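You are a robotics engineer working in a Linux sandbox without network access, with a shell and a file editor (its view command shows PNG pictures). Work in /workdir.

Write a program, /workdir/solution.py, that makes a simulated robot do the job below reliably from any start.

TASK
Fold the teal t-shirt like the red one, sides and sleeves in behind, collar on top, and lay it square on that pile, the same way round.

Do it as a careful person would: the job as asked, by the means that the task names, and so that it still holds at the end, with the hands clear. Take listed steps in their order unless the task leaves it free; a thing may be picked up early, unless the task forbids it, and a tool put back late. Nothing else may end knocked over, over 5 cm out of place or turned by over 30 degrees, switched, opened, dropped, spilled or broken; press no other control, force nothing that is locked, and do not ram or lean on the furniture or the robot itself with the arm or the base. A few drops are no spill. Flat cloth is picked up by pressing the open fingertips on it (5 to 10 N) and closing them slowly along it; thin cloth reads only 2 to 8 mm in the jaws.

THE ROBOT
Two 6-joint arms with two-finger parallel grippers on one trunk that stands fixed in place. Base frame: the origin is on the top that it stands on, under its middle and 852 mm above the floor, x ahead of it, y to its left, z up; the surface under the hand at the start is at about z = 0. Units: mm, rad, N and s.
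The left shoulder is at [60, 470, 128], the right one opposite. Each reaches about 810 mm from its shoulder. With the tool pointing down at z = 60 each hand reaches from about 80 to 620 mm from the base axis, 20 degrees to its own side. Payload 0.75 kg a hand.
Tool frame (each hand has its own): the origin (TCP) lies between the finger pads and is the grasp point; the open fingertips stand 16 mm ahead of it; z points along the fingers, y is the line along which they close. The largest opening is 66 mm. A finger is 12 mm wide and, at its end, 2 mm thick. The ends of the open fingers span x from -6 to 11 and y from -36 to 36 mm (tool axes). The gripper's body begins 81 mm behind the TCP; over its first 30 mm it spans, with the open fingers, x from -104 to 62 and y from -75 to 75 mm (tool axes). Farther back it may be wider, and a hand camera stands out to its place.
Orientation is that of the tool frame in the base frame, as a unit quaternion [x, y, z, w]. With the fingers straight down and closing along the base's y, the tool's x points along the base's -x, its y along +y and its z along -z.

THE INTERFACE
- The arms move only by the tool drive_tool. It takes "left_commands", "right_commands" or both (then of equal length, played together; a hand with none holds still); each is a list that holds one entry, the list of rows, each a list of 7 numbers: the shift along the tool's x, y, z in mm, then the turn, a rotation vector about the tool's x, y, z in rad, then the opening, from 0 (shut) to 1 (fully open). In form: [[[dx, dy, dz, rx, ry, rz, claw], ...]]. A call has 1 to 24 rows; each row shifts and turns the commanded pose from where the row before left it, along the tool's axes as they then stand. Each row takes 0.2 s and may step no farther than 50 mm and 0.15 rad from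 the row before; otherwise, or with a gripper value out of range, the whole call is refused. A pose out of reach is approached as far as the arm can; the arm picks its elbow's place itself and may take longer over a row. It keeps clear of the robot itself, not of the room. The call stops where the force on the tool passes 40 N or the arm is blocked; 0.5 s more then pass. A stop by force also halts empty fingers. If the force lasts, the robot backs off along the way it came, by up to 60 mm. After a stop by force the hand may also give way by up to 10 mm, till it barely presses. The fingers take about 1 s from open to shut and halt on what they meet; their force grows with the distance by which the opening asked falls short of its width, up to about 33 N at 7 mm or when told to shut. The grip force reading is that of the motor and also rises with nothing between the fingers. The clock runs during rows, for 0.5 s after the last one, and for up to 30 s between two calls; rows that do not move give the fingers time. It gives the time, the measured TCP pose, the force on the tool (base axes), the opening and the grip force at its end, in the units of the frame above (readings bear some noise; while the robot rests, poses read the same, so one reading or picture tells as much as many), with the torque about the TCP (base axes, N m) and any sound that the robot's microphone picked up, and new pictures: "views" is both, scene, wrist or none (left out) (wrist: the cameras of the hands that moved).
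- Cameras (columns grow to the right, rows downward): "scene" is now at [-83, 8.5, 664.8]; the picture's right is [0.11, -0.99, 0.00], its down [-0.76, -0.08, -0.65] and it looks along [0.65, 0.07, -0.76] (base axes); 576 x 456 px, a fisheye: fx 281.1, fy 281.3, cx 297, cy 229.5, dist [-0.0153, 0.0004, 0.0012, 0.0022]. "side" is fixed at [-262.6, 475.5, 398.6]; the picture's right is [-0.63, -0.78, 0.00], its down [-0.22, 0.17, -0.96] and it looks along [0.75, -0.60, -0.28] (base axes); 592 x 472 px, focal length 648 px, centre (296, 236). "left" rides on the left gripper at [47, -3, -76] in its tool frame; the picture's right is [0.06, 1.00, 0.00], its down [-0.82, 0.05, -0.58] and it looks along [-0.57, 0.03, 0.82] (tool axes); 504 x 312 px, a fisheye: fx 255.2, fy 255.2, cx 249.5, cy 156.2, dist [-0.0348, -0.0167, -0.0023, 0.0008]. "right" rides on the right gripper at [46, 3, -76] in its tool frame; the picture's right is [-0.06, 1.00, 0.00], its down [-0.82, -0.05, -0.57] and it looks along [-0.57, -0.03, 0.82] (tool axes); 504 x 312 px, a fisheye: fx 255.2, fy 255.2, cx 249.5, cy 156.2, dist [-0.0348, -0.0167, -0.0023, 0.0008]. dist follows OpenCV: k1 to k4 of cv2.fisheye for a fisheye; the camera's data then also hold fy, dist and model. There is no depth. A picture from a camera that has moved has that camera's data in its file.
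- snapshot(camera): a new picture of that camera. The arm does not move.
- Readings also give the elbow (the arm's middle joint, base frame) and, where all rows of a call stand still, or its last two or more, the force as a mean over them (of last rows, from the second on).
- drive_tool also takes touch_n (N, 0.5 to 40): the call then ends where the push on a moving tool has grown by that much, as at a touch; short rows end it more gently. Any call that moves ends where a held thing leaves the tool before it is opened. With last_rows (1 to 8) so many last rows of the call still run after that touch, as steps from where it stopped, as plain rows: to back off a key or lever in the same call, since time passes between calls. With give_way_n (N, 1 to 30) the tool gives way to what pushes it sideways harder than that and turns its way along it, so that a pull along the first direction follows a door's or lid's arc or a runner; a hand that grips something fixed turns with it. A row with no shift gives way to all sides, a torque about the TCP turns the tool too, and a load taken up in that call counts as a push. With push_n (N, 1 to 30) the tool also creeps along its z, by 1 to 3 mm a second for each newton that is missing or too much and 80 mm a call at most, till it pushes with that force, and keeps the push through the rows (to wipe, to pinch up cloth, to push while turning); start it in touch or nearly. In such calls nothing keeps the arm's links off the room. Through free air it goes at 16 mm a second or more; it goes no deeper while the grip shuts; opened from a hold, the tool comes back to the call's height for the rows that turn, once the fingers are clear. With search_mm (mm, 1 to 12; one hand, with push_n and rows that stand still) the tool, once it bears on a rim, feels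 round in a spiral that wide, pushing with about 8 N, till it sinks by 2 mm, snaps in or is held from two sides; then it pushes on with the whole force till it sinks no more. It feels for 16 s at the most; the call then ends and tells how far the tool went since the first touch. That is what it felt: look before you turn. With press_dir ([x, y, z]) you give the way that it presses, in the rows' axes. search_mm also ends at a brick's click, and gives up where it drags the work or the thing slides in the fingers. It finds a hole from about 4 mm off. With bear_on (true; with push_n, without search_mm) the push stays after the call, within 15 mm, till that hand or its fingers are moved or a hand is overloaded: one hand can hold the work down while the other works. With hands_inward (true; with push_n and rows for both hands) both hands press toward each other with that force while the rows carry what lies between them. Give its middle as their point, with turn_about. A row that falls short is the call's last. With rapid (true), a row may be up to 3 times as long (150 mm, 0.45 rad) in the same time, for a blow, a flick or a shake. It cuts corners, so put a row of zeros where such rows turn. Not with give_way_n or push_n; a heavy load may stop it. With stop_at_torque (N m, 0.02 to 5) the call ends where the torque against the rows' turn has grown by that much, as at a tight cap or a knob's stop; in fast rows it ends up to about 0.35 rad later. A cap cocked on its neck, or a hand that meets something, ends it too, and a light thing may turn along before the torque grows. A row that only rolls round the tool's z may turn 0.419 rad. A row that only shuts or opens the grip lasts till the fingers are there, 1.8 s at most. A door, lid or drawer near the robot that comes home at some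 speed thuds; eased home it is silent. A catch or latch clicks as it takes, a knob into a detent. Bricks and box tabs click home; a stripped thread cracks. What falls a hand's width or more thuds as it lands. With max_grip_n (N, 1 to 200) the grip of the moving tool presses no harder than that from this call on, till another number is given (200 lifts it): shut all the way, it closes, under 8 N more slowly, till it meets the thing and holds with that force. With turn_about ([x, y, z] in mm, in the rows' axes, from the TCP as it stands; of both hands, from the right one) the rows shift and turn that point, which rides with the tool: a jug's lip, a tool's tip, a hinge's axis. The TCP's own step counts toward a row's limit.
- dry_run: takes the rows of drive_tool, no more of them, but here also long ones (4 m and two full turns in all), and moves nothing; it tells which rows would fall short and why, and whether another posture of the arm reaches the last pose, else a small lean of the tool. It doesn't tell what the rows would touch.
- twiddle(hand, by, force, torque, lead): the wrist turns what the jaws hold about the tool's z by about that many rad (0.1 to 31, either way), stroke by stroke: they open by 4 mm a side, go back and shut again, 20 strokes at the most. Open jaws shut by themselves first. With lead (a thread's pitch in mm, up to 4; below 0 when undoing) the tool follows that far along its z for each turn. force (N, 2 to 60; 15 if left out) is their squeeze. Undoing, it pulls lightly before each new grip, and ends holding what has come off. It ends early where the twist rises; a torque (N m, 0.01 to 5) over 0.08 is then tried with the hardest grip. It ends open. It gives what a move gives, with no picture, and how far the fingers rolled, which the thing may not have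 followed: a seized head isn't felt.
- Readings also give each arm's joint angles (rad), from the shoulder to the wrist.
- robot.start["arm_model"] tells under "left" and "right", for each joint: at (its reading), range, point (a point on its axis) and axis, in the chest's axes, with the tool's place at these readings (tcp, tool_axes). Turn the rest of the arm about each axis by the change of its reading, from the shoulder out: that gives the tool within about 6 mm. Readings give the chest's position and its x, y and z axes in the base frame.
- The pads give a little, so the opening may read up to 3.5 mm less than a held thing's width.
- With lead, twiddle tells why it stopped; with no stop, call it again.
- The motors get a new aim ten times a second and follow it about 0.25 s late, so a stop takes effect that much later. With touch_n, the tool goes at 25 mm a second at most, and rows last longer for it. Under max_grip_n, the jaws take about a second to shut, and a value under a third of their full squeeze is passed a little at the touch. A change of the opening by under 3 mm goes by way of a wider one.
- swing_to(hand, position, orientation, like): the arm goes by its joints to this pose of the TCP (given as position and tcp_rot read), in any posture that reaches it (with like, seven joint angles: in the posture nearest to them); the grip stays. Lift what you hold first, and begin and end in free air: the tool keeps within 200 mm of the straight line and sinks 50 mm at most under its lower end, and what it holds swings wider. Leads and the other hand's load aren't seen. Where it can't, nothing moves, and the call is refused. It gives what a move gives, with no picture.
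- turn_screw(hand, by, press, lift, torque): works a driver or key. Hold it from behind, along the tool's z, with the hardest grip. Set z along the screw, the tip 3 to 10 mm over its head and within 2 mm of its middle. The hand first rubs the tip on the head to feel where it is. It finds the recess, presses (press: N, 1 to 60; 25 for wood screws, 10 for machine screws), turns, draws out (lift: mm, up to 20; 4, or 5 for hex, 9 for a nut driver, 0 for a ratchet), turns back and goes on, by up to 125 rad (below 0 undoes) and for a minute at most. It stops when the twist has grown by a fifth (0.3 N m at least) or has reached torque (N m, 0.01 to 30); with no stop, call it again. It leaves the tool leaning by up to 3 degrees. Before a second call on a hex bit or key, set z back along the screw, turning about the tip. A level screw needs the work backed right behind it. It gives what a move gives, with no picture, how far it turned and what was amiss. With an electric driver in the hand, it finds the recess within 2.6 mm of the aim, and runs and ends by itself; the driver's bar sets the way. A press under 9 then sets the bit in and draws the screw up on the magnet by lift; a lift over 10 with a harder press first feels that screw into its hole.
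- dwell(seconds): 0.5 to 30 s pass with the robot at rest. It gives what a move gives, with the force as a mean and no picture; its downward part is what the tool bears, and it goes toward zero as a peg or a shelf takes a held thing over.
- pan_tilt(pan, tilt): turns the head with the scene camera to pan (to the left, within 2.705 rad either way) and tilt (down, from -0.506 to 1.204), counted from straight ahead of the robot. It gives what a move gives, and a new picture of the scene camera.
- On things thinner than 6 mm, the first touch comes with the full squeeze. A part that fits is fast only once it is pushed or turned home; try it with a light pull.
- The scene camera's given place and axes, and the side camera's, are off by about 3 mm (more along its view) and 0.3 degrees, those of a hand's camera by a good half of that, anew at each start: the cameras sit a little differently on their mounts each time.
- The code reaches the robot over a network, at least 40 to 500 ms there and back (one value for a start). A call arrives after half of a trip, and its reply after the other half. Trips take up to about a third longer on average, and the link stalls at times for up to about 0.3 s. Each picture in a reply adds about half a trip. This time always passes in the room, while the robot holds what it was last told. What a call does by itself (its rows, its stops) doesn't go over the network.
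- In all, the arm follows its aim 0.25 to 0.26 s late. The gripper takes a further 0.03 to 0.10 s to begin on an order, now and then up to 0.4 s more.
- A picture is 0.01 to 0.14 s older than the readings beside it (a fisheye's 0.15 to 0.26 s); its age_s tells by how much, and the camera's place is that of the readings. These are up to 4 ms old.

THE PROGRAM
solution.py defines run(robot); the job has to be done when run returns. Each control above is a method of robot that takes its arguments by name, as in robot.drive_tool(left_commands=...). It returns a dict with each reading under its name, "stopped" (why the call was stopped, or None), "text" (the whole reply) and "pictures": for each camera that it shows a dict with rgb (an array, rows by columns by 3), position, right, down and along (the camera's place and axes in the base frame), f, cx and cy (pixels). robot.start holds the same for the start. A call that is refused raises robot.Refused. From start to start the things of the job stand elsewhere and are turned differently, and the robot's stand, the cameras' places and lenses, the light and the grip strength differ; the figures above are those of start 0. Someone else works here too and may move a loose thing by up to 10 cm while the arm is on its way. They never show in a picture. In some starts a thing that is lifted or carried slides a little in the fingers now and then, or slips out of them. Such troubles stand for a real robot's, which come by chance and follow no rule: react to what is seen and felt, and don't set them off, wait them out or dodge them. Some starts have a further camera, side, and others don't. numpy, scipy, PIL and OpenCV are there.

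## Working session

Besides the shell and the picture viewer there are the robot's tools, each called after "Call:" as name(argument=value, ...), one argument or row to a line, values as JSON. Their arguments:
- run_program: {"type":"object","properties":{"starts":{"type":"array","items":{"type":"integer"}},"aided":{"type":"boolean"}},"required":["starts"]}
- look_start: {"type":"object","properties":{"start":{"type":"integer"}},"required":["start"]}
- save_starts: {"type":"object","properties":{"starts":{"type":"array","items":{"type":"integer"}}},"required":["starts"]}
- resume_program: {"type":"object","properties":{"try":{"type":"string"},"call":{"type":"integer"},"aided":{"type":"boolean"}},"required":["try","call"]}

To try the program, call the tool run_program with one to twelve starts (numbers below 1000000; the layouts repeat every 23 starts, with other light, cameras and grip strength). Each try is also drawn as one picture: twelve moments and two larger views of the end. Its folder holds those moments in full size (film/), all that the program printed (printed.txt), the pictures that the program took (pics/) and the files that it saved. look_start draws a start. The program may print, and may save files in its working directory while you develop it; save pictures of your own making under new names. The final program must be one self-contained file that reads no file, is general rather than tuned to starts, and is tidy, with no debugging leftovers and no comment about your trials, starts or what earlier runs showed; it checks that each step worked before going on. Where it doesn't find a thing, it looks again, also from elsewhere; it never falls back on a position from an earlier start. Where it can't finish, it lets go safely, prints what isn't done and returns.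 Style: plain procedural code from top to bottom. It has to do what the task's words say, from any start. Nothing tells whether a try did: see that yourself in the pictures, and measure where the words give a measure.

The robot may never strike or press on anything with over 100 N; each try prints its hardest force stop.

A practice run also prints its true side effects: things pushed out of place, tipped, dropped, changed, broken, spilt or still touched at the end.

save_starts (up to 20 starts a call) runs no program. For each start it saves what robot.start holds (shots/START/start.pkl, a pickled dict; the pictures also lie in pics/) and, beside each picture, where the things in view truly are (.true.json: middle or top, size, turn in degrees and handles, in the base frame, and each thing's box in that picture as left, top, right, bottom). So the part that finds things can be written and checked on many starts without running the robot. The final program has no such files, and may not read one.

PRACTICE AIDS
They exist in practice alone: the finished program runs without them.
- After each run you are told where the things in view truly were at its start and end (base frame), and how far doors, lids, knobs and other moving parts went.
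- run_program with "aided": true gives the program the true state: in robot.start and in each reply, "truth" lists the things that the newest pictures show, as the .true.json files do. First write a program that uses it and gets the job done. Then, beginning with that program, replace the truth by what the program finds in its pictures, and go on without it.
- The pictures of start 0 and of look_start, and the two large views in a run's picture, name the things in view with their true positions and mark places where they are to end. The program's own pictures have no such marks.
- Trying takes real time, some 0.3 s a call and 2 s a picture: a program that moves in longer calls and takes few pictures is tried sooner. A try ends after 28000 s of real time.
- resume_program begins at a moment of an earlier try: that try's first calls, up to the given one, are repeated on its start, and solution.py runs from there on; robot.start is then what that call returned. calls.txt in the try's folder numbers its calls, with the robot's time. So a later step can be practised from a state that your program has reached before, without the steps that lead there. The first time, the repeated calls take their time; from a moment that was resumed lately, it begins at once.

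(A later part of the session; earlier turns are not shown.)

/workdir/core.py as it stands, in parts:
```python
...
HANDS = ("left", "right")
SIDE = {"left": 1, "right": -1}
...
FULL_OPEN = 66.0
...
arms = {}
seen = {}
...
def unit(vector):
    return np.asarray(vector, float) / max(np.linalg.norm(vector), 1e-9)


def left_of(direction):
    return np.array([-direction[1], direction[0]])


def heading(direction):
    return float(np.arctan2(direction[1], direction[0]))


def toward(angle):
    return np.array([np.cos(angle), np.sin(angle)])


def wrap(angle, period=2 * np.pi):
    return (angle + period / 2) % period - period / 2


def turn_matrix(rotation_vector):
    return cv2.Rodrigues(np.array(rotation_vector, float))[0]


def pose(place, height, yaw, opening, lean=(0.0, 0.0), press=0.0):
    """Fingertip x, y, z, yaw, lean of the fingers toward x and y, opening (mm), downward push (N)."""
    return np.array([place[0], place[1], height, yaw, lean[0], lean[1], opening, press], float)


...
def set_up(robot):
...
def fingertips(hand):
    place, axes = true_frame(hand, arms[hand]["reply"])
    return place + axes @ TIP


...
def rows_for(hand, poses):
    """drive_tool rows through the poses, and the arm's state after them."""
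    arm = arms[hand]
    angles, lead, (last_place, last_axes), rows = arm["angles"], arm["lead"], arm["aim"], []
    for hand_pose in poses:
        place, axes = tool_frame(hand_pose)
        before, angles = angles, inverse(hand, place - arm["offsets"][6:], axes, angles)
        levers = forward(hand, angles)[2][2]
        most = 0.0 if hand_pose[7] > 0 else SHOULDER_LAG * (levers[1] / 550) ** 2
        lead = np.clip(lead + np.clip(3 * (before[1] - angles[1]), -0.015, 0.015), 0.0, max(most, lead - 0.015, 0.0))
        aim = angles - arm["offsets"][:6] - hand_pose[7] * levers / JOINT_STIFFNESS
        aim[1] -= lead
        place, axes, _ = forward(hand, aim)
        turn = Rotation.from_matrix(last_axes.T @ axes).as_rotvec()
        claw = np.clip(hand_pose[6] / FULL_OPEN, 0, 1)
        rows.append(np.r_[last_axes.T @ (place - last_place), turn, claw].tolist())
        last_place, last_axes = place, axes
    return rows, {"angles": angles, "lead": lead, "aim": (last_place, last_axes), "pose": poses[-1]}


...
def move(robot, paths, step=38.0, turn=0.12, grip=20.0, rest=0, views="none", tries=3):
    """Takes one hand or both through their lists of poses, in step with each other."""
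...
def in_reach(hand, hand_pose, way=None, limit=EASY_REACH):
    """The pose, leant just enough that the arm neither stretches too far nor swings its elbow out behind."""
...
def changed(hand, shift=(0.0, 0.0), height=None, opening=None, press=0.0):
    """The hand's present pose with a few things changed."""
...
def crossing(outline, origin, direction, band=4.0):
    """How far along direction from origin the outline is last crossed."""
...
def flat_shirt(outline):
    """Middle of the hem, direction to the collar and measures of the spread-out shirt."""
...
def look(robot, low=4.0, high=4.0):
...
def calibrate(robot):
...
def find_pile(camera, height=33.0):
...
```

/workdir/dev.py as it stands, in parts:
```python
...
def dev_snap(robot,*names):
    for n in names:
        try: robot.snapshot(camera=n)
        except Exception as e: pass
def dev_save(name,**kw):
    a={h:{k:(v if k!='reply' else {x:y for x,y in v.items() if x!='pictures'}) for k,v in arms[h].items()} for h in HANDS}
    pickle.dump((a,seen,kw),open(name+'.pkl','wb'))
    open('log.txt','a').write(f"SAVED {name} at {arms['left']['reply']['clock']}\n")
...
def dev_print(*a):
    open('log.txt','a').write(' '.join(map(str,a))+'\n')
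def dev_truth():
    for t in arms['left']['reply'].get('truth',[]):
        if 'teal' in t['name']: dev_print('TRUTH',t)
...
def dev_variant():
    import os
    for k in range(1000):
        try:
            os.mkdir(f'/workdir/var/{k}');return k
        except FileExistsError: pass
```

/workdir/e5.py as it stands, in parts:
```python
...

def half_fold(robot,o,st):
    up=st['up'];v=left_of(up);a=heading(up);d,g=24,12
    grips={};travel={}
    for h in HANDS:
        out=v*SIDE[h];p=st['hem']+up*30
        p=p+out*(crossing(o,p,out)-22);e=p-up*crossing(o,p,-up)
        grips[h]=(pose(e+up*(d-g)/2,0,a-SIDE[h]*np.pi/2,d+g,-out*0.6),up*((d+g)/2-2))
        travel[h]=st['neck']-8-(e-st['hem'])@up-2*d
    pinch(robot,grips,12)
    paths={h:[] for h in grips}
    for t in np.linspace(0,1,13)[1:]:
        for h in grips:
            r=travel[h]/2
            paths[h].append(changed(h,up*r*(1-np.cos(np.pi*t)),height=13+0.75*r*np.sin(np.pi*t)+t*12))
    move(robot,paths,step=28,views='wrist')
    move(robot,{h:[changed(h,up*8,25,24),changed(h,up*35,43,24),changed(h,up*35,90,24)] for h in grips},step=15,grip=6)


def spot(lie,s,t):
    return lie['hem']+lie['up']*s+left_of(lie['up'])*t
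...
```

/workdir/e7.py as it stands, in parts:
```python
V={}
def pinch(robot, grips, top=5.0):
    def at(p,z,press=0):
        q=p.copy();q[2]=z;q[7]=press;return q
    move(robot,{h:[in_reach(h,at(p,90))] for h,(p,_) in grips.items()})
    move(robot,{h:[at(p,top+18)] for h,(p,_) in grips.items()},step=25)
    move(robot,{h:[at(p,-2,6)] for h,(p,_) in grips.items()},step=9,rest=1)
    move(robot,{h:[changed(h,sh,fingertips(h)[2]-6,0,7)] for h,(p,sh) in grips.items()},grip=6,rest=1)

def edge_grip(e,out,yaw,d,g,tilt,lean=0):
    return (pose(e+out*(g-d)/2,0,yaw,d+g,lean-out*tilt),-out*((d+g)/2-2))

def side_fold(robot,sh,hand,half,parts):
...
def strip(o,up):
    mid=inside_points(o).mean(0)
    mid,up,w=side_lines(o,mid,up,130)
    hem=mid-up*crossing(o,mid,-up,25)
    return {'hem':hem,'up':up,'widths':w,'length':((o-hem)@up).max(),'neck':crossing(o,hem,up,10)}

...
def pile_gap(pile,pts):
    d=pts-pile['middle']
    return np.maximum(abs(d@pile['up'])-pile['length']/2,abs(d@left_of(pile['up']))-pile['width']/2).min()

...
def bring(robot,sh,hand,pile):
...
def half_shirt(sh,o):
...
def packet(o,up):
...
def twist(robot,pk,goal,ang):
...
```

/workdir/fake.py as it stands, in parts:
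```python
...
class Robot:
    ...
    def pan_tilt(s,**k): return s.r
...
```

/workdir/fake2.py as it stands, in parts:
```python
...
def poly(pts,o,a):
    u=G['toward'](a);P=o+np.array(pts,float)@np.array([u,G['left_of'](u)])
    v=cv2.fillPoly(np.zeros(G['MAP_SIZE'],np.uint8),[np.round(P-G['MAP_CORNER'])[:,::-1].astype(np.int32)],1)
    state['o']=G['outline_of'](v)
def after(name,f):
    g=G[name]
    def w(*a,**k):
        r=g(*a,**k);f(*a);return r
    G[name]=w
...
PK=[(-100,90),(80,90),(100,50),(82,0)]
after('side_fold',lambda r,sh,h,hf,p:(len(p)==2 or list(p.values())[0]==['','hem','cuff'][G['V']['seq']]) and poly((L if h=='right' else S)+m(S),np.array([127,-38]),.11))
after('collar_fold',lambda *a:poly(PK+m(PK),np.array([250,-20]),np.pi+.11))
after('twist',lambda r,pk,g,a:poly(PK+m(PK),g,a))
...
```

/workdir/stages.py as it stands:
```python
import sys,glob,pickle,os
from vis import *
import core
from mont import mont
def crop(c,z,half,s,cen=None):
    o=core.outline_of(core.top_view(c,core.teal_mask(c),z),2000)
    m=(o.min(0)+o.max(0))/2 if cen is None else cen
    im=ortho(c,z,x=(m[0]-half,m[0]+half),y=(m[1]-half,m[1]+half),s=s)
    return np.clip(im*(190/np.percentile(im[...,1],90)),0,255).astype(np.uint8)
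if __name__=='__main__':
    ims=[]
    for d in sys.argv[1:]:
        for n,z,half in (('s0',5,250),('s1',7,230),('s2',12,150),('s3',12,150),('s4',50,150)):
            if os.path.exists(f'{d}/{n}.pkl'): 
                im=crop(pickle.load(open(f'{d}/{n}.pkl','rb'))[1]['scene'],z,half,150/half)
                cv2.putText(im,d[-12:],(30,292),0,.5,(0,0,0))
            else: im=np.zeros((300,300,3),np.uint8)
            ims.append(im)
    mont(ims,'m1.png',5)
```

View /workdir/m2.png

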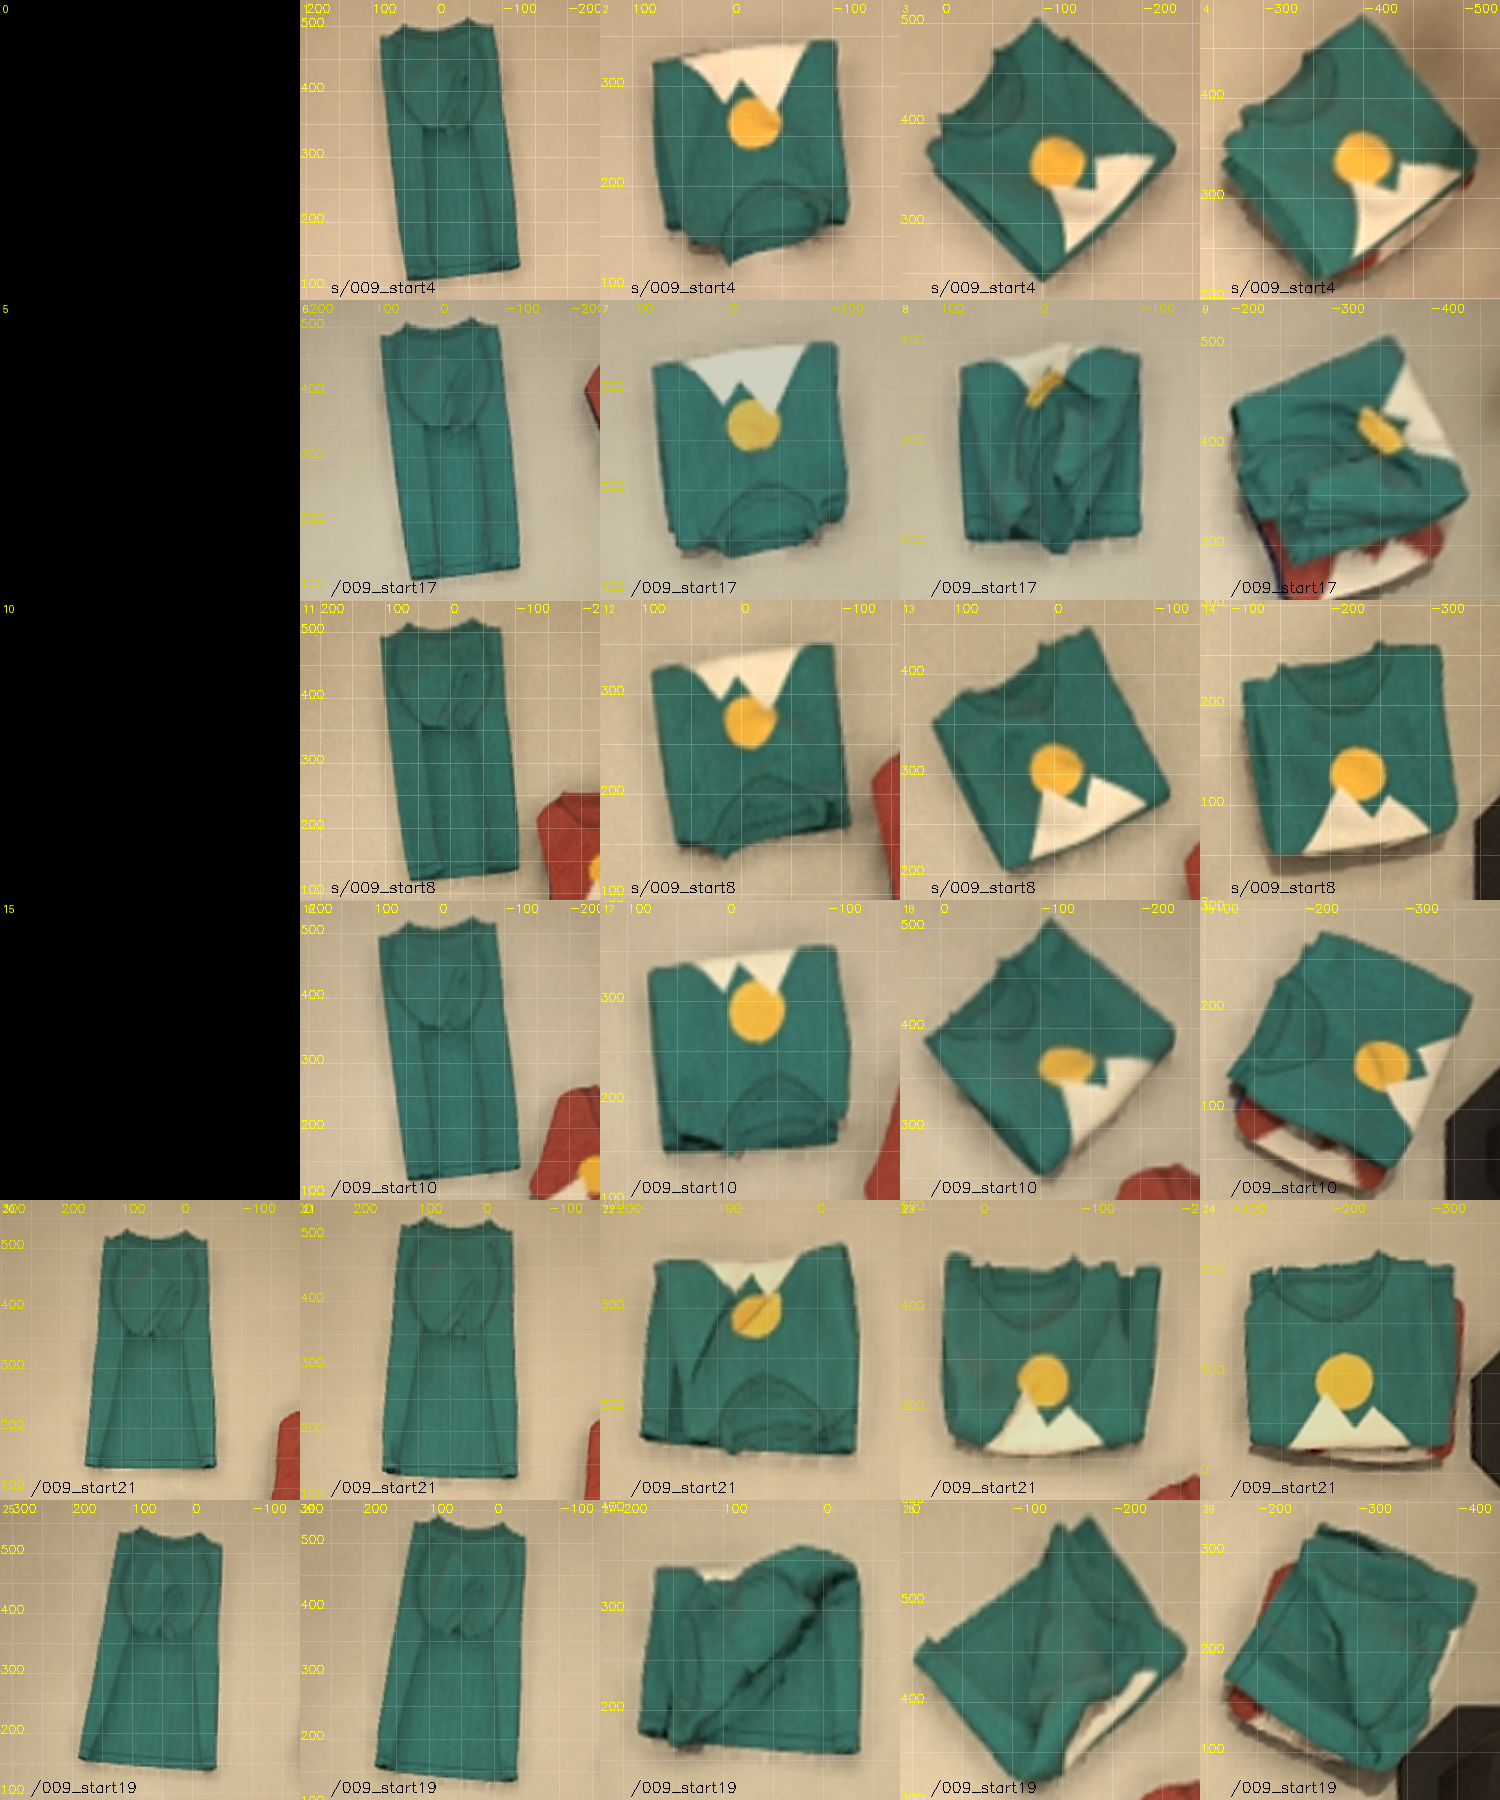

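View /workdir/m1.png

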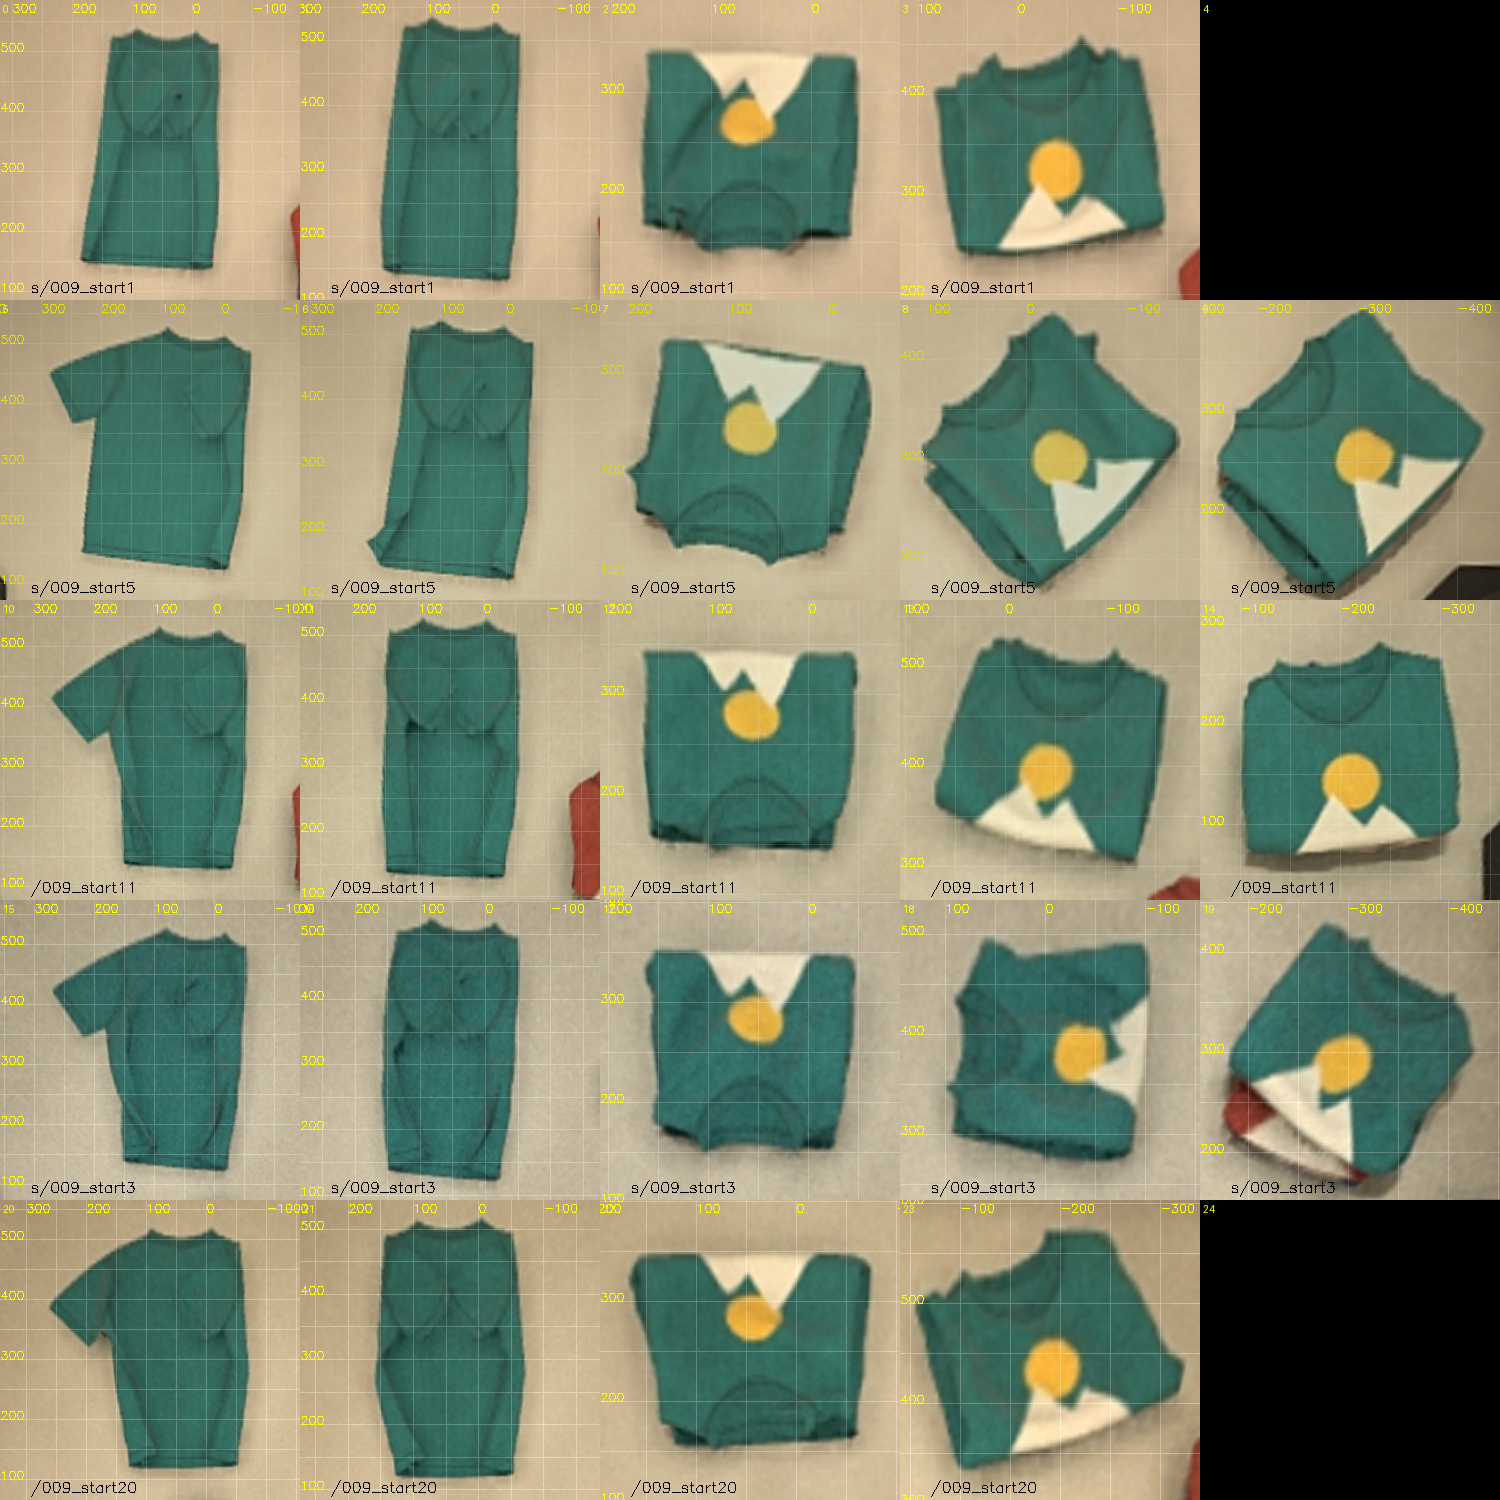

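```bash
cd /workdir && python3 - <<'E'
s=open('core.py').read()
old=s[s.index("        turn = Rotation.from_matrix(last_axes.T @ axes).as_rotvec()"):s.index('    return rows, {"angles"')]
s=s.replace(old,'''        shift = at_most(last_axes.T @ (place - last_place), 49.0)
        turn = at_most(Rotation.from_matrix(last_axes.T @ axes).as_rotvec(), 0.148)
        rows.append(np.r_[shift, turn, np.clip(hand_pose[6] / FULL_OPEN, 0, 1)].tolist())
        last_place, last_axes = last_place + last_axes @ shift, last_axes @ turn_matrix(turn)
''')
s=s.replace('''def left_of(''','''def at_most(vector, length):
    return unit(vector) * min(np.linalg.norm(vector), length)


def left_of(''')
open('core.py','w').write(s)
e=open('e7.py').read()
def rep(name,nxt,new):
    global e
    a=e.index('def '+name);b=e.index('def '+nxt) if nxt else len(e);e=e[:a]+new+'\n'+e[b:]
rep('collar_fold','packet','''def half_fold(robot,o,st):
    up=st['up'];v=left_of(up);a=heading(up);d,g=24,12
    grips={};travel={}
    for h in HANDS:
        out=v*SIDE[h];p=st['hem']+up*25
        p=p+out*(crossing(o,p,out)-22);e=p-up*crossing(o,p,-up)
        grips[h]=edge_grip(e,-up,a-SIDE[h]*np.pi/2,d,g,.12,-out*0.55)
        travel[h]=st['neck']-V['short']-(e-st['hem'])@up-2*d
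    pinch(robot,grips,12)
    paths={h:[] for h in grips}
    for t in np.linspace(0,1,13):
        for h in grips:
            r=travel[h]/2
            q=changed(h,up*r*(1-np.cos(np.pi*t))+v*SIDE[h]*3*t,height=13+0.72*r*np.sin(np.pi*t)+t*10)
            q[4:6]=-v*SIDE[h]*0.55+up*.12*(1-t)
            paths[h].append(in_reach(h,q))
    move(robot,paths,step=28)
    move(robot,{h:[in_reach(h,q) for q in (changed(h,up*8,22,24),changed(h,up*35,28,24),changed(h,up*35,80,24))] for h in grips},step=15,grip=6)
''')
rep('twist','','''def twist(robot,pk,pile):
    a0=heading(pk['up']);c=pk['middle'];rot=-2.62
    goal=next(p for p in (np.array([335.,y]) for y in range(-15,200,5)) if pile_gap(pile,p[None])>135)
    def P(h,t,z,f=0):
        ph=2.66+rot*t+(0 if h=='left' else -np.pi)
        return in_reach(h,pose(c+(goal-c)*min(1,t*1.5)+toward(ph)*(70+3*t),z,ph-SIDE[h]*(np.pi/2+.35),6,-toward(ph)*0.3,f))
    hs=HANDS
    move(robot,{h:[P(h,0,100),P(h,0,40)] for h in hs})
    move(robot,{h:[P(h,0,5,V['tf'])] for h in hs},step=9,rest=1)
    z={h:fingertips(h)[2]-5 for h in hs}
    move(robot,{h:[P(h,t,z[h],V['tf']) for t in np.linspace(0,1,21)[1:]] for h in hs},step=20,turn=0.145)
    move(robot,{h:[P(h,1,70)] for h in hs},step=20)
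    return toward(a0+rot)

def flip(robot,pk,pile):
    o,mid,up=pk['outline'],pk['middle'],-pk['up'];v=left_of(up);a=heading(up);d=V['fd']
    grips={}
    for h in HANDS:
        out=v*SIDE[h];p=mid+out*(pk['width']/2-V['fi']);e=p+up*crossing(o,p,up)
        q,sf=edge_grip(e,up,a-SIDE[h]*np.pi/2,d,14,.15,-out*0.55);grips[h]=(in_reach(h,q,-out,580),sf)
    pinch(robot,grips,25)
    c0=(arms['left']['pose'][:2]+arms['right']['pose'][:2])/2;off={h:arms[h]['pose'][:2]-c0 for h in HANDS}
    S=pk['length']-d
    goal=next(p for p in (np.array([385.,y]) for y in range(-30,200,5)) if pile_gap(pile,p[None])>175)
    far=goal+up*(pk['length']/2+10)
    def P(h,c,z,ln=0): return in_reach(h,pose(c+off[h]*1.04,z,a-SIDE[h]*np.pi/2,0,-v*SIDE[h]*0.55+up*ln))
    move(robot,{h:[changed(h,height=25),P(h,c0-up*5,90),P(h,c0-up*10,S*.85),P(h,c0,S+25),P(h,far,S+25)] for h in HANDS},step=20,views='scene')
    dev_snap(robot,'side')
    move(robot,{h:[P(h,far-up*15,S+3),P(h,far-up*S*.45,S*.8),P(h,far-up*S*.85,S*.42),P(h,far-up*(S+8),30),P(h,far-up*(S+14),16)] for h in HANDS},step=18)
    dev_snap(robot,'side')
    move(robot,{h:[changed(h,-up*9,16,28),changed(h,-up*32,26,28),changed(h,-up*32,80,28)] for h in HANDS},step=15,grip=6)
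    return up

def carry(robot,pk,pile):
    o,mid,up=pk['outline'],pk['middle'],pk['up'];H=V['H'];h='right';v=left_of(up)
    rot=wrap(heading(pile['up'])-heading(up))
    rel=wrap(heading(pile['middle']-80*pile['up']-72*left_of(pile['up'])-arms[h]['shoulder'][:2])-heading(pile['up']))
    if V['diag']:
        out=-toward(heading(up)+np.arctan2(pk['width'],pk['length']));p=mid;d=34;a=heading(out)+(1 if rel<.73 else -1)*np.pi/2
    elif rel>.6:
        out=-up;p=mid-v*(crossing(o,mid-up*70,-v)-18);d=28;a=heading(up)+np.pi/2
    else:
        out=-v;p=mid-up*(crossing(o,mid-v*60,-up)-20);d=28;a=heading(up)
    a=1+wrap(a-1)
    e=p+out*crossing(o,p,out,5)
    pinch(robot,{h:edge_grip(e,out,a,d,14,.2)},25)
    G=e-out*d-mid;g0=unit(G);g1=toward(heading(g0)+rot);out=toward(heading(out)+rot)
    back=40;L=np.linalg.norm(G)+back
    A0=mid-g0*back;A1=pile['middle']-g1*back;D=np.linalg.norm(A1-A0)
    from scipy.interpolate import CubicHermiteSpline
    sp=CubicHermiteSpline([0,1],[A0,A1],[g0*D*.8,g1*D*1.2]);path=[changed(h,height=30)]
    for t in np.linspace(0,1,21)[1:]:
        g=unit(sp(t,1));z=np.interp(t*D,[0,35,D-100,D],[70,H,H,62])
        path.append(in_reach(h,pose(sp(t)+g*(L-max(0,z-62)*.25),z,a+wrap(heading(g)-heading(g0)),0)))
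    dev_print('PATH',np.array(path)[:,:4].round(2).tolist())
    for part in (path[:9],path[9:15],path[15:]):
        move(robot,{h:part},step=22,views='scene');dev_truth()
    sw=0.3 if V['diag'] else 1
    move(robot,{h:[changed(h,out*3,54),changed(h,out*12*sw,54,28),changed(h,out*28*sw,66,28),changed(h,out*15*sw,120,28)]},step=15,grip=6)

def run(robot):
    try: run2(robot)
    except Exception as e:
        import traceback;dev_print(traceback.format_exc());print(repr(e)[:80])

def run2(robot):
    k=dev_variant()%12
    V.update(seq=0,tilt=.07,hl=[.4,0][k//6],short=[8,18][k//3%2],fd=[24,32][k//2%2],fi=[20,32][k//4%2],
             tf=[1,3][k//6],diag=k%2,H=[115,135][k//3%2])
    dev_print('VAR',k,V);print(k)
    set_up(robot)
    robot.pan_tilt(pan=0,tilt=1.05)
    calibrate(robot)
    o=look(robot);sh=flat_shirt(o);dev_print(sh);sh['outline']=o
    pile=find_pile(seen['scene'])
    if bring(robot,sh,'right',pile):
        o=look(robot);sh=flat_shirt(o);dev_print(sh);sh['outline']=o
    for hand,other in (HANDS[::-1],HANDS):
        if hand=='left' and bring(robot,sh,'left',pile): sh=half_shirt(sh,look(robot))
        side_fold(robot,sh,hand,90,{hand:'cuff',other:'hem'})
        if hand=='right': sh=half_shirt(sh,look(robot));dev_truth()
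    o=look(robot,4,10);dev_truth()
    st=strip(o,sh['up']);dev_print(st)
    dev_save('s0',sh=sh)
    half_fold(robot,o,st)
    pk=packet(look(robot,5,18),st['up']);dev_truth()
    dev_save('s1',sh=sh)
    up=twist(robot,pk,pile)
    pk=packet(look(robot,5,18),up);dev_truth()
    dev_save('s2',sh=sh)
    up=flip(robot,pk,pile)
    pk=packet(look(robot,5,18),up);dev_truth();dev_snap(robot,'side')
    dev_save('s3',sh=sh)
    pile=find_pile(seen['scene']);dev_print('pile',pile['middle'],pile['up'])
    carry(robot,pk,pile)
    pk=packet(look(robot,46,59),pile['up']);dev_truth();dev_snap(robot,'side','right')
    dev_save('s4',sh=sh)
''')
open('e8.py','w').write(e)
f=open('fake2.py').read()
a=f.index("after('collar_fold'");b=f.index("lk=G")
f=f[:a]+'''after('half_fold',lambda *a:poly(PK+m(PK),np.array([405,-5]),.11))
after('twist',lambda *a:poly(PK+m(PK),np.array([335,10]),.11-2.62))
after('flip',lambda *a:poly(PK+m(PK),np.array([385,20]),.63))
'''+f[b:]
open('fake2.py','w').write(f)
t=open('stages.py').read().replace("150/half","130/half").replace("(300,300,3)","(260,260,3)").replace("(30,292)","(30,254)")
open('stages.py','w').write(t)
E
cat core.py dev.py e8.py > solution.py; rm -rf var; mkdir var; for i in 1 2 3 4 21 6 19 8 11 16 20 20; do python3 fake2.py $i 2>&1 | tail -3 | cut -c1-200 | tr '\n' ' '; echo; done; rm -rf var; mkdir var
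```

```text
0 Trouble('the right hand cannot reach [454.   9.   0.]') time 117.69999999999999 
1 Trouble('the right hand cannot reach [454.   9.   0.]') time 129.79999999999998 
2 Trouble('the right hand cannot reach [451.   7.   0.]') time 117.9 
3 Trouble('the right hand cannot reach [451.   7.   0.]') time 128.79999999999998 
4 Trouble('the right hand cannot reach [447.  19.   0.]') time 128.79999999999998 
5 Trouble('the right hand cannot reach [447.  19.   0.]') time 118.1 
6 Trouble('the right hand cannot reach [443.  17.   0.]') time 118.3 
7 Trouble('the right hand cannot reach [443.  17.   0.]') time 118.1 
8 Trouble('the right hand cannot reach [454.   9.   0.]') time 118.5 
9 Trouble('the right hand cannot reach [454.   9.   0.]') time 128.8 
10 Trouble('the right hand cannot reach [451.   7.   0.]') time 129.8 
11 Trouble('the right hand cannot reach [451.   7.   0.]') time 129.8 
```

```bash
cd /workdir && python3 - <<'E'
e=open('e8.py').read()
def rep(name,nxt,new):
    global e
    a=e.index('def '+name);b=e.index('def '+nxt) if nxt else len(e);e=e[:a]+new+'\n'+e[b:]
rep('twist','flip','''def twist(robot,pk,pile):
    a0=heading(pk['up']);rot=(.25-np.pi-a0)/2
    goal=next(p for p in (np.array([325.,y]) for y in range(-15,200,5)) if pile_gap(pile,p[None])>135)
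    for c in (pk['middle'],goal):
        def P(h,t,z,f=0):
            ph=SIDE[h]*np.pi/2+rot*(t-.5)
            return in_reach(h,pose(c+(goal-c)*t+toward(ph)*(V['rho']+3*t),z,ph-np.pi*SIDE[h],V['to'],-toward(ph)*0.45,f))
        hs=HANDS
        move(robot,{h:[P(h,0,70),P(h,0,40)] for h in hs})
        move(robot,{h:[P(h,0,5,V['tf'])] for h in hs},step=9,rest=1)
        z={h:fingertips(h)[2]-5 for h in hs}
        move(robot,{h:[P(h,t,z[h],V['tf']) for t in np.linspace(0,1,13)[1:]]+[P(h,1,70)] for h in hs},step=20,turn=0.145)
        if c is not goal: move(robot,{h:[pose(goal+[0,100*SIDE[h]],80,-SIDE[h]*np.pi/2,V['to'],(0,-.45*SIDE[h]))] for h in hs})
    return toward(a0+2*rot)
''')
e=e.replace("tf=[1,3][k//6],","tf=[1,3][k//6],rho=[66,76][k//2%2],to=[50,25][k//4%2],")
open('e8.py','w').write(e)
f=open('fake2.py').read().replace("np.array([335,10]),.11-2.62","np.array([325,10]),.25-np.pi").replace("np.array([385,20]),.63","np.array([385,20]),.25")
open('fake2.py','w').write(f)
E
cat core.py dev.py e8.py > solution.py; rm -rf var; mkdir var; for i in 1 2 3 4 21 6 19 8 11 16 20 20; do python3 fake2.py $i 2>&1 | tail -3 | cut -c1-200 | tr '\n' ' '; echo; done; rm -rf var; mkdir var
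```

```text
0 time 169.70000000000002 
1 time 184.0 
2 time 169.89999999999998 
3 time 181.79999999999995 
4 time 181.79999999999995 
5 time 171.7 
6 time 170.9 
7 time 173.09999999999997 
8 time 169.9 
9 time 181.99999999999997 
10 time 184.99999999999997 
11 time 186.59999999999997 
```

Call:
run_program(
  starts=[0,1,2,3,4,10,11,13,17,19,20,43],
  aided=true,
)

```text
start 0: the program ran to its end; ended at 179 s after 65 calls; force stops 0; side effects: none; picture: runs/010_start0/film.png
truly, at the start (base frame, mm): teal t-shirt middle [343.0, 68.0, 2.0], its own corners (two of the hem, then the upper outer ends) [[157.0, -106.0, 2.0], [122.0, 193.0, 3.0], [416.0, 308.0, 3.0], [470.0, -149.0, 3.0]], the middle of its top edge [522.0, 89.0, 2.0], 100% lying open; folded red t-shirt middle [209.0, -267.0, 30.0], turned -91.0 degrees; folded blue t-shirt middle [215.0, -274.0, 10.0], turned -93.0 degrees
truly, at the end (base frame, mm): teal t-shirt middle [203.0, -253.0, 51.0], its own corners (two of the hem, then the upper outer ends) [[273.0, -171.0, 35.0], [286.0, -307.0, 50.0], [240.0, -222.0, 46.0], [253.0, -261.0, 50.0]], the middle of its top edge [311.0, -257.0, 40.0], 33% lying open; folded red t-shirt middle [209.0, -267.0, 30.0], turned -91.0 degrees; folded blue t-shirt middle [215.0, -274.0, 10.0], turned -93.0 degrees
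2

start 1: the program ran to its end; ended at 100 s after 32 calls; force stops 3, the hardest at 64 N; side effects: child tee is still touched; picture: runs/010_start1/film.png
truly, at the start (base frame, mm): teal t-shirt middle [338.0, 113.0, 2.0], its own corners (two of the hem, then the upper outer ends) [[99.0, 26.0, 2.0], [185.0, 315.0, 3.0], [501.0, 305.0, 3.0], [370.0, -137.0, 3.0]], the middle of its top edge [511.0, 62.0, 2.0], 100% lying open; folded red t-shirt middle [156.0, -251.0, 30.0], turned -86.0 degrees; folded blue t-shirt middle [163.0, -256.0, 10.0], turned -88.0 degrees
truly, at the end (base frame, mm): teal t-shirt middle [317.0, -23.0, 6.0], its own corners (two of the hem, then the upper outer ends) [[127.0, -80.0, 16.0], [115.0, -15.0, 19.0], [415.0, -37.0, 25.0], [402.0, 20.0, 13.0]], the middle of its top edge [494.0, -2.0, 2.0], 58% lying open; folded red t-shirt middle [156.0, -251.0, 30.0], turned -86.0 degrees; folded blue t-shirt middle [163.0, -256.0, 10.0], turned -88.0 degrees
8
Trouble('an arm is held up (stopped in row 4 (right hand): the force on the tool

start 2: the program ran to its end; ended at 53 s after 15 calls; force stops 0; side effects: none; picture: runs/010_start2/film.png
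truly, at the start (base frame, mm): teal t-shirt middle [367.0, 126.0, 2.0], its own corners (two of the hem, then the upper outer ends) [[187.0, -54.0, 2.0], [141.0, 244.0, 3.0], [432.0, 369.0, 3.0], [502.0, -87.0, 3.0]], the middle of its top edge [545.0, 153.0, 2.0], 100% lying open; folded red t-shirt middle [270.0, -354.0, 30.0], turned -82.0 degrees; folded blue t-shirt middle [277.0, -356.0, 10.0], turned -85.0 degrees
truly, at the end (base frame, mm): teal t-shirt middle [360.0, 143.0, 4.0], its own corners (two of the hem, then the upper outer ends) [[176.0, 58.0, 16.0], [139.0, 233.0, 2.0], [430.0, 359.0, 2.0], [449.0, 175.0, 21.0]], the middle of its top edge [542.0, 142.0, 2.0], 81% lying open; folded red t-shirt middle [270.0, -354.0, 30.0], turned -82.0 degrees; folded blue t-shirt middle [277.0, -356.0, 10.0], turned -85.0 degrees
10
Trouble('the right hand cannot reach [477.  77.  90.]')

start 3: the program ran to its end; ended at 181 s after 65 calls; force stops 0; side effects: none; picture: runs/010_start3/film.png
truly, at the start (base frame, mm): teal t-shirt middle [319.0, 105.0, 2.0], its own corners (two of the hem, then the upper outer ends) [[100.0, -25.0, 2.0], [130.0, 275.0, 3.0], [442.0, 324.0, 3.0], [397.0, -135.0, 3.0]], the middle of its top edge [498.0, 87.0, 2.0], 100% lying open; folded red t-shirt middle [286.0, -288.0, 30.0], turned -113.0 degrees; folded blue t-shirt middle [285.0, -297.0, 10.0], turned -116.0 degrees
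truly, at the end (base frame, mm): teal t-shirt middle [286.0, -284.0, 51.0], its own corners (two of the hem, then the upper outer ends) [[401.0, -254.0, 43.0], [345.0, -370.0, 49.0], [331.0, -281.0, 46.0], [292.0, -327.0, 52.0]], the middle of its top edge [376.0, -327.0, 43.0], 32% lying open; folded red t-shirt middle [286.0, -288.0, 30.0], turned -113.0 degrees; folded blue t-shirt middle [285.0, -297.0, 10.0], turned -116.0 degrees
7

start 4: the program ran to its end; ended at 206 s after 71 calls; force stops 1, the hardest at 51 N; side effects: none; picture: runs/010_start4/film.png
truly, at the start (base frame, mm): teal t-shirt middle [270.0, 17.0, 2.0], its own corners (two of the hem, then the upper outer ends) [[61.0, -128.0, 2.0], [69.0, 173.0, 3.0], [377.0, 244.0, 3.0], [365.0, -216.0, 3.0]], the middle of its top edge [450.0, 12.0, 2.0], 100% lying open; folded red t-shirt middle [352.0, -395.0, 30.0], turned -54.0 degrees; folded blue t-shirt middle [359.0, -402.0, 10.0], turned -56.0 degrees
truly, at the end (base frame, mm): teal t-shirt middle [353.0, -369.0, 49.0], its own corners (two of the hem, then the upper outer ends) [[375.0, -252.0, 9.0], [450.0, -346.0, 45.0], [365.0, -334.0, 46.0], [405.0, -333.0, 47.0]], the middle of its top edge [448.0, -339.0, 47.0], 32% lying open; folded red t-shirt middle [352.0, -397.0, 30.0], turned -54.0 degrees; folded blue t-shirt middle [359.0, -402.0, 10.0], turned -56.0 degrees
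6

start 10: the program ran to its end; ended at 225 s after 70 calls; force stops 0; side effects: none; picture: runs/010_start10/film.png
truly, at the start (base frame, mm): teal t-shirt middle [316.0, 115.0, 2.0], its own corners (two of the hem, then the upper outer ends) [[75.0, 36.0, 2.0], [169.0, 322.0, 3.0], [485.0, 301.0, 3.0], [340.0, -136.0, 3.0]], the middle of its top edge [487.0, 58.0, 2.0], 100% lying open; folded red t-shirt middle [151.0, -238.0, 30.0], turned -111.0 degrees; folded blue t-shirt middle [150.0, -247.0, 10.0], turned -114.0 degrees
truly, at the end (base frame, mm): teal t-shirt middle [170.0, -248.0, 50.0], its own corners (two of the hem, then the upper outer ends) [[285.0, -170.0, 2.0], [210.0, -335.0, 42.0], [214.0, -255.0, 51.0], [232.0, -273.0, 46.0]], the middle of its top edge [250.0, -319.0, 33.0], 35% lying open; folded red t-shirt middle [166.0, -249.0, 30.0], turned -113.0 degrees; folded blue t-shirt middle [155.0, -257.0, 10.0], turned -119.0 degrees
4

start 11: the program ran to its end; ended at 119 s after 38 calls; force stops 3, the hardest at 50 N; side effects: child tee is still touched; picture: runs/010_start11/film.png
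truly, at the start (base frame, mm): teal t-shirt middle [347.0, 91.0, 2.0], its own corners (two of the hem, then the upper outer ends) [[180.0, -101.0, 2.0], [114.0, 193.0, 3.0], [395.0, 338.0, 3.0], [496.0, -111.0, 3.0]], the middle of its top edge [522.0, 131.0, 2.0], 100% lying open; folded red t-shirt middle [186.0, -215.0, 30.0], turned -91.0 degrees; folded blue t-shirt middle [192.0, -222.0, 10.0], turned -93.0 degrees
truly, at the end (base frame, mm): teal t-shirt middle [332.0, 0.0, 6.0], its own corners (two of the hem, then the upper outer ends) [[141.0, -44.0, 13.0], [129.0, 33.0, 17.0], [436.0, -13.0, 18.0], [418.0, 41.0, 16.0]], the middle of its top edge [510.0, 12.0, 2.0], 56% lying open; folded red t-shirt middle [186.0, -215.0, 30.0], turned -91.0 degrees; folded blue t-shirt middle [192.0, -222.0, 10.0], turned -93.0 degrees
1
Trouble('an arm is held up (stopped in row 5 (right hand): the force on the tool

start 13: the program ran to its end; ended at 220 s after 69 calls; force stops 0; side effects: none; picture: runs/010_start13/film.png
truly, at the start (base frame, mm): teal t-shirt middle [414.0, 93.0, 2.0], its own corners (two of the hem, then the upper outer ends) [[195.0, -37.0, 2.0], [225.0, 263.0, 3.0], [537.0, 312.0, 3.0], [492.0, -147.0, 3.0]], the middle of its top edge [593.0, 75.0, 2.0], 100% lying open; folded red t-shirt middle [169.0, -253.0, 30.0], turned -86.0 degrees; folded blue t-shirt middle [176.0, -259.0, 10.0], turned -89.0 degrees
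truly, at the end (base frame, mm): teal t-shirt middle [167.0, -239.0, 48.0], its own corners (two of the hem, then the upper outer ends) [[207.0, -112.0, 2.0], [218.0, -307.0, 46.0], [209.0, -227.0, 45.0], [258.0, -180.0, 36.0]], the middle of its top edge [284.0, -253.0, 31.0], 37% lying open; folded red t-shirt middle [174.0, -256.0, 30.0], turned -88.0 degrees; folded blue t-shirt middle [178.0, -260.0, 10.0], turned -89.0 degrees
3

start 17: the program ran to its end; ended at 208 s after 65 calls; force stops 0; side effects: none; picture: runs/010_start17/film.png
truly, at the start (base frame, mm): teal t-shirt middle [321.0, 111.0, 2.0], its own corners (two of the hem, then the upper outer ends) [[91.0, 2.0, 2.0], [148.0, 298.0, 3.0], [464.0, 318.0, 3.0], [376.0, -134.0, 3.0]], the middle of its top edge [498.0, 77.0, 2.0], 100% lying open; folded red t-shirt middle [359.0, -322.0, 30.0], turned -71.0 degrees; folded blue t-shirt middle [367.0, -322.0, 10.0], turned -73.0 degrees
truly, at the end (base frame, mm): teal t-shirt middle [343.0, -307.0, 50.0], its own corners (two of the hem, then the upper outer ends) [[360.0, -180.0, 8.0], [389.0, -329.0, 53.0], [368.0, -271.0, 46.0], [408.0, -281.0, 42.0]], the middle of its top edge [458.0, -275.0, 38.0], 35% lying open; folded red t-shirt middle [359.0, -322.0, 30.0], turned -71.0 degrees; folded blue t-shirt middle [367.0, -322.0, 10.0], turned -73.0 degrees
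5

start 19: the program ran to its end; ended at 181 s after 65 calls; force stops 0; side effects: none; picture: runs/010_start19/film.png
truly, at the start (base frame, mm): teal t-shirt middle [346.0, 108.0, 2.0], its own corners (two of the hem, then the upper outer ends) [[125.0, -19.0, 2.0], [159.0, 281.0, 3.0], [472.0, 326.0, 3.0], [421.0, -132.0, 3.0]], the middle of its top edge [525.0, 89.0, 2.0], 100% lying open; folded red t-shirt middle [204.0, -285.0, 30.0], turned -112.0 degrees; folded blue t-shirt middle [203.0, -294.0, 10.0], turned -115.0 degrees
truly, at the end (base frame, mm): teal t-shirt middle [206.0, -273.0, 51.0], its own corners (two of the hem, then the upper outer ends) [[307.0, -231.0, 37.0], [233.0, -394.0, 54.0], [252.0, -274.0, 46.0], [257.0, -304.0, 55.0]], the middle of its top edge [309.0, -297.0, 41.0], 33% lying open; folded red t-shirt middle [204.0, -285.0, 30.0], turned -112.0 degrees; folded blue t-shirt middle [203.0, -294.0, 10.0], turned -115.0 degrees
0

start 20: the program ran to its end; ended at 231 s after 72 calls; force stops 2, the hardest at 52 N; side effects: none; picture: runs/010_start20/film.png
truly, at the start (base frame, mm): teal t-shirt middle [282.0, 57.0, 2.0], its own corners (two of the hem, then the upper outer ends) [[95.0, -117.0, 2.0], [61.0, 183.0, 3.0], [356.0, 297.0, 3.0], [409.0, -161.0, 3.0]], the middle of its top edge [461.0, 77.0, 2.0], 100% lying open; folded red t-shirt middle [272.0, -400.0, 30.0], turned -101.0 degrees; folded blue t-shirt middle [275.0, -408.0, 10.0], turned -103.0 degrees
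truly, at the end (base frame, mm): teal t-shirt middle [272.0, -399.0, 52.0], its own corners (two of the hem, then the upper outer ends) [[350.0, -376.0, 45.0], [322.0, -472.0, 45.0], [336.0, -402.0, 44.0], [296.0, -434.0, 52.0]], the middle of its top edge [377.0, -429.0, 28.0], 31% lying open; folded red t-shirt middle [272.0, -400.0, 30.0], turned -101.0 degrees; folded blue t-shirt middle [275.0, -408.0, 10.0], turned -103.0 degrees
11

start 43: the program ran to its end; ended at 198 s after 71 calls; force stops 1, the hardest at 48 N; side effects: child tee is still touched; picture: runs/010_start43/film.png
truly, at the start (base frame, mm): teal t-shirt middle [282.0, 57.0, 2.0], its own corners (two of the hem, then the upper outer ends) [[95.0, -117.0, 2.0], [61.0, 183.0, 3.0], [356.0, 297.0, 3.0], [409.0, -161.0, 3.0]], the middle of its top edge [461.0, 77.0, 2.0], 100% lying open; folded red t-shirt middle [272.0, -400.0, 30.0], turned -101.0 degrees; folded blue t-shirt middle [275.0, -408.0, 10.0], turned -103.0 degrees
truly, at the end (base frame, mm): teal t-shirt middle [265.0, -385.0, 50.0], its own corners (two of the hem, then the upper outer ends) [[335.0, -299.0, 17.0], [307.0, -443.0, 46.0], [303.0, -372.0, 47.0], [318.0, -380.0, 52.0]], the middle of its top edge [384.0, -407.0, 31.0], 35% lying open; folded red t-shirt middle [272.0, -400.0, 30.0], turned -101.0 degrees; folded blue t-shirt middle [275.0, -408.0, 10.0], turned -103.0 degrees
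9
```

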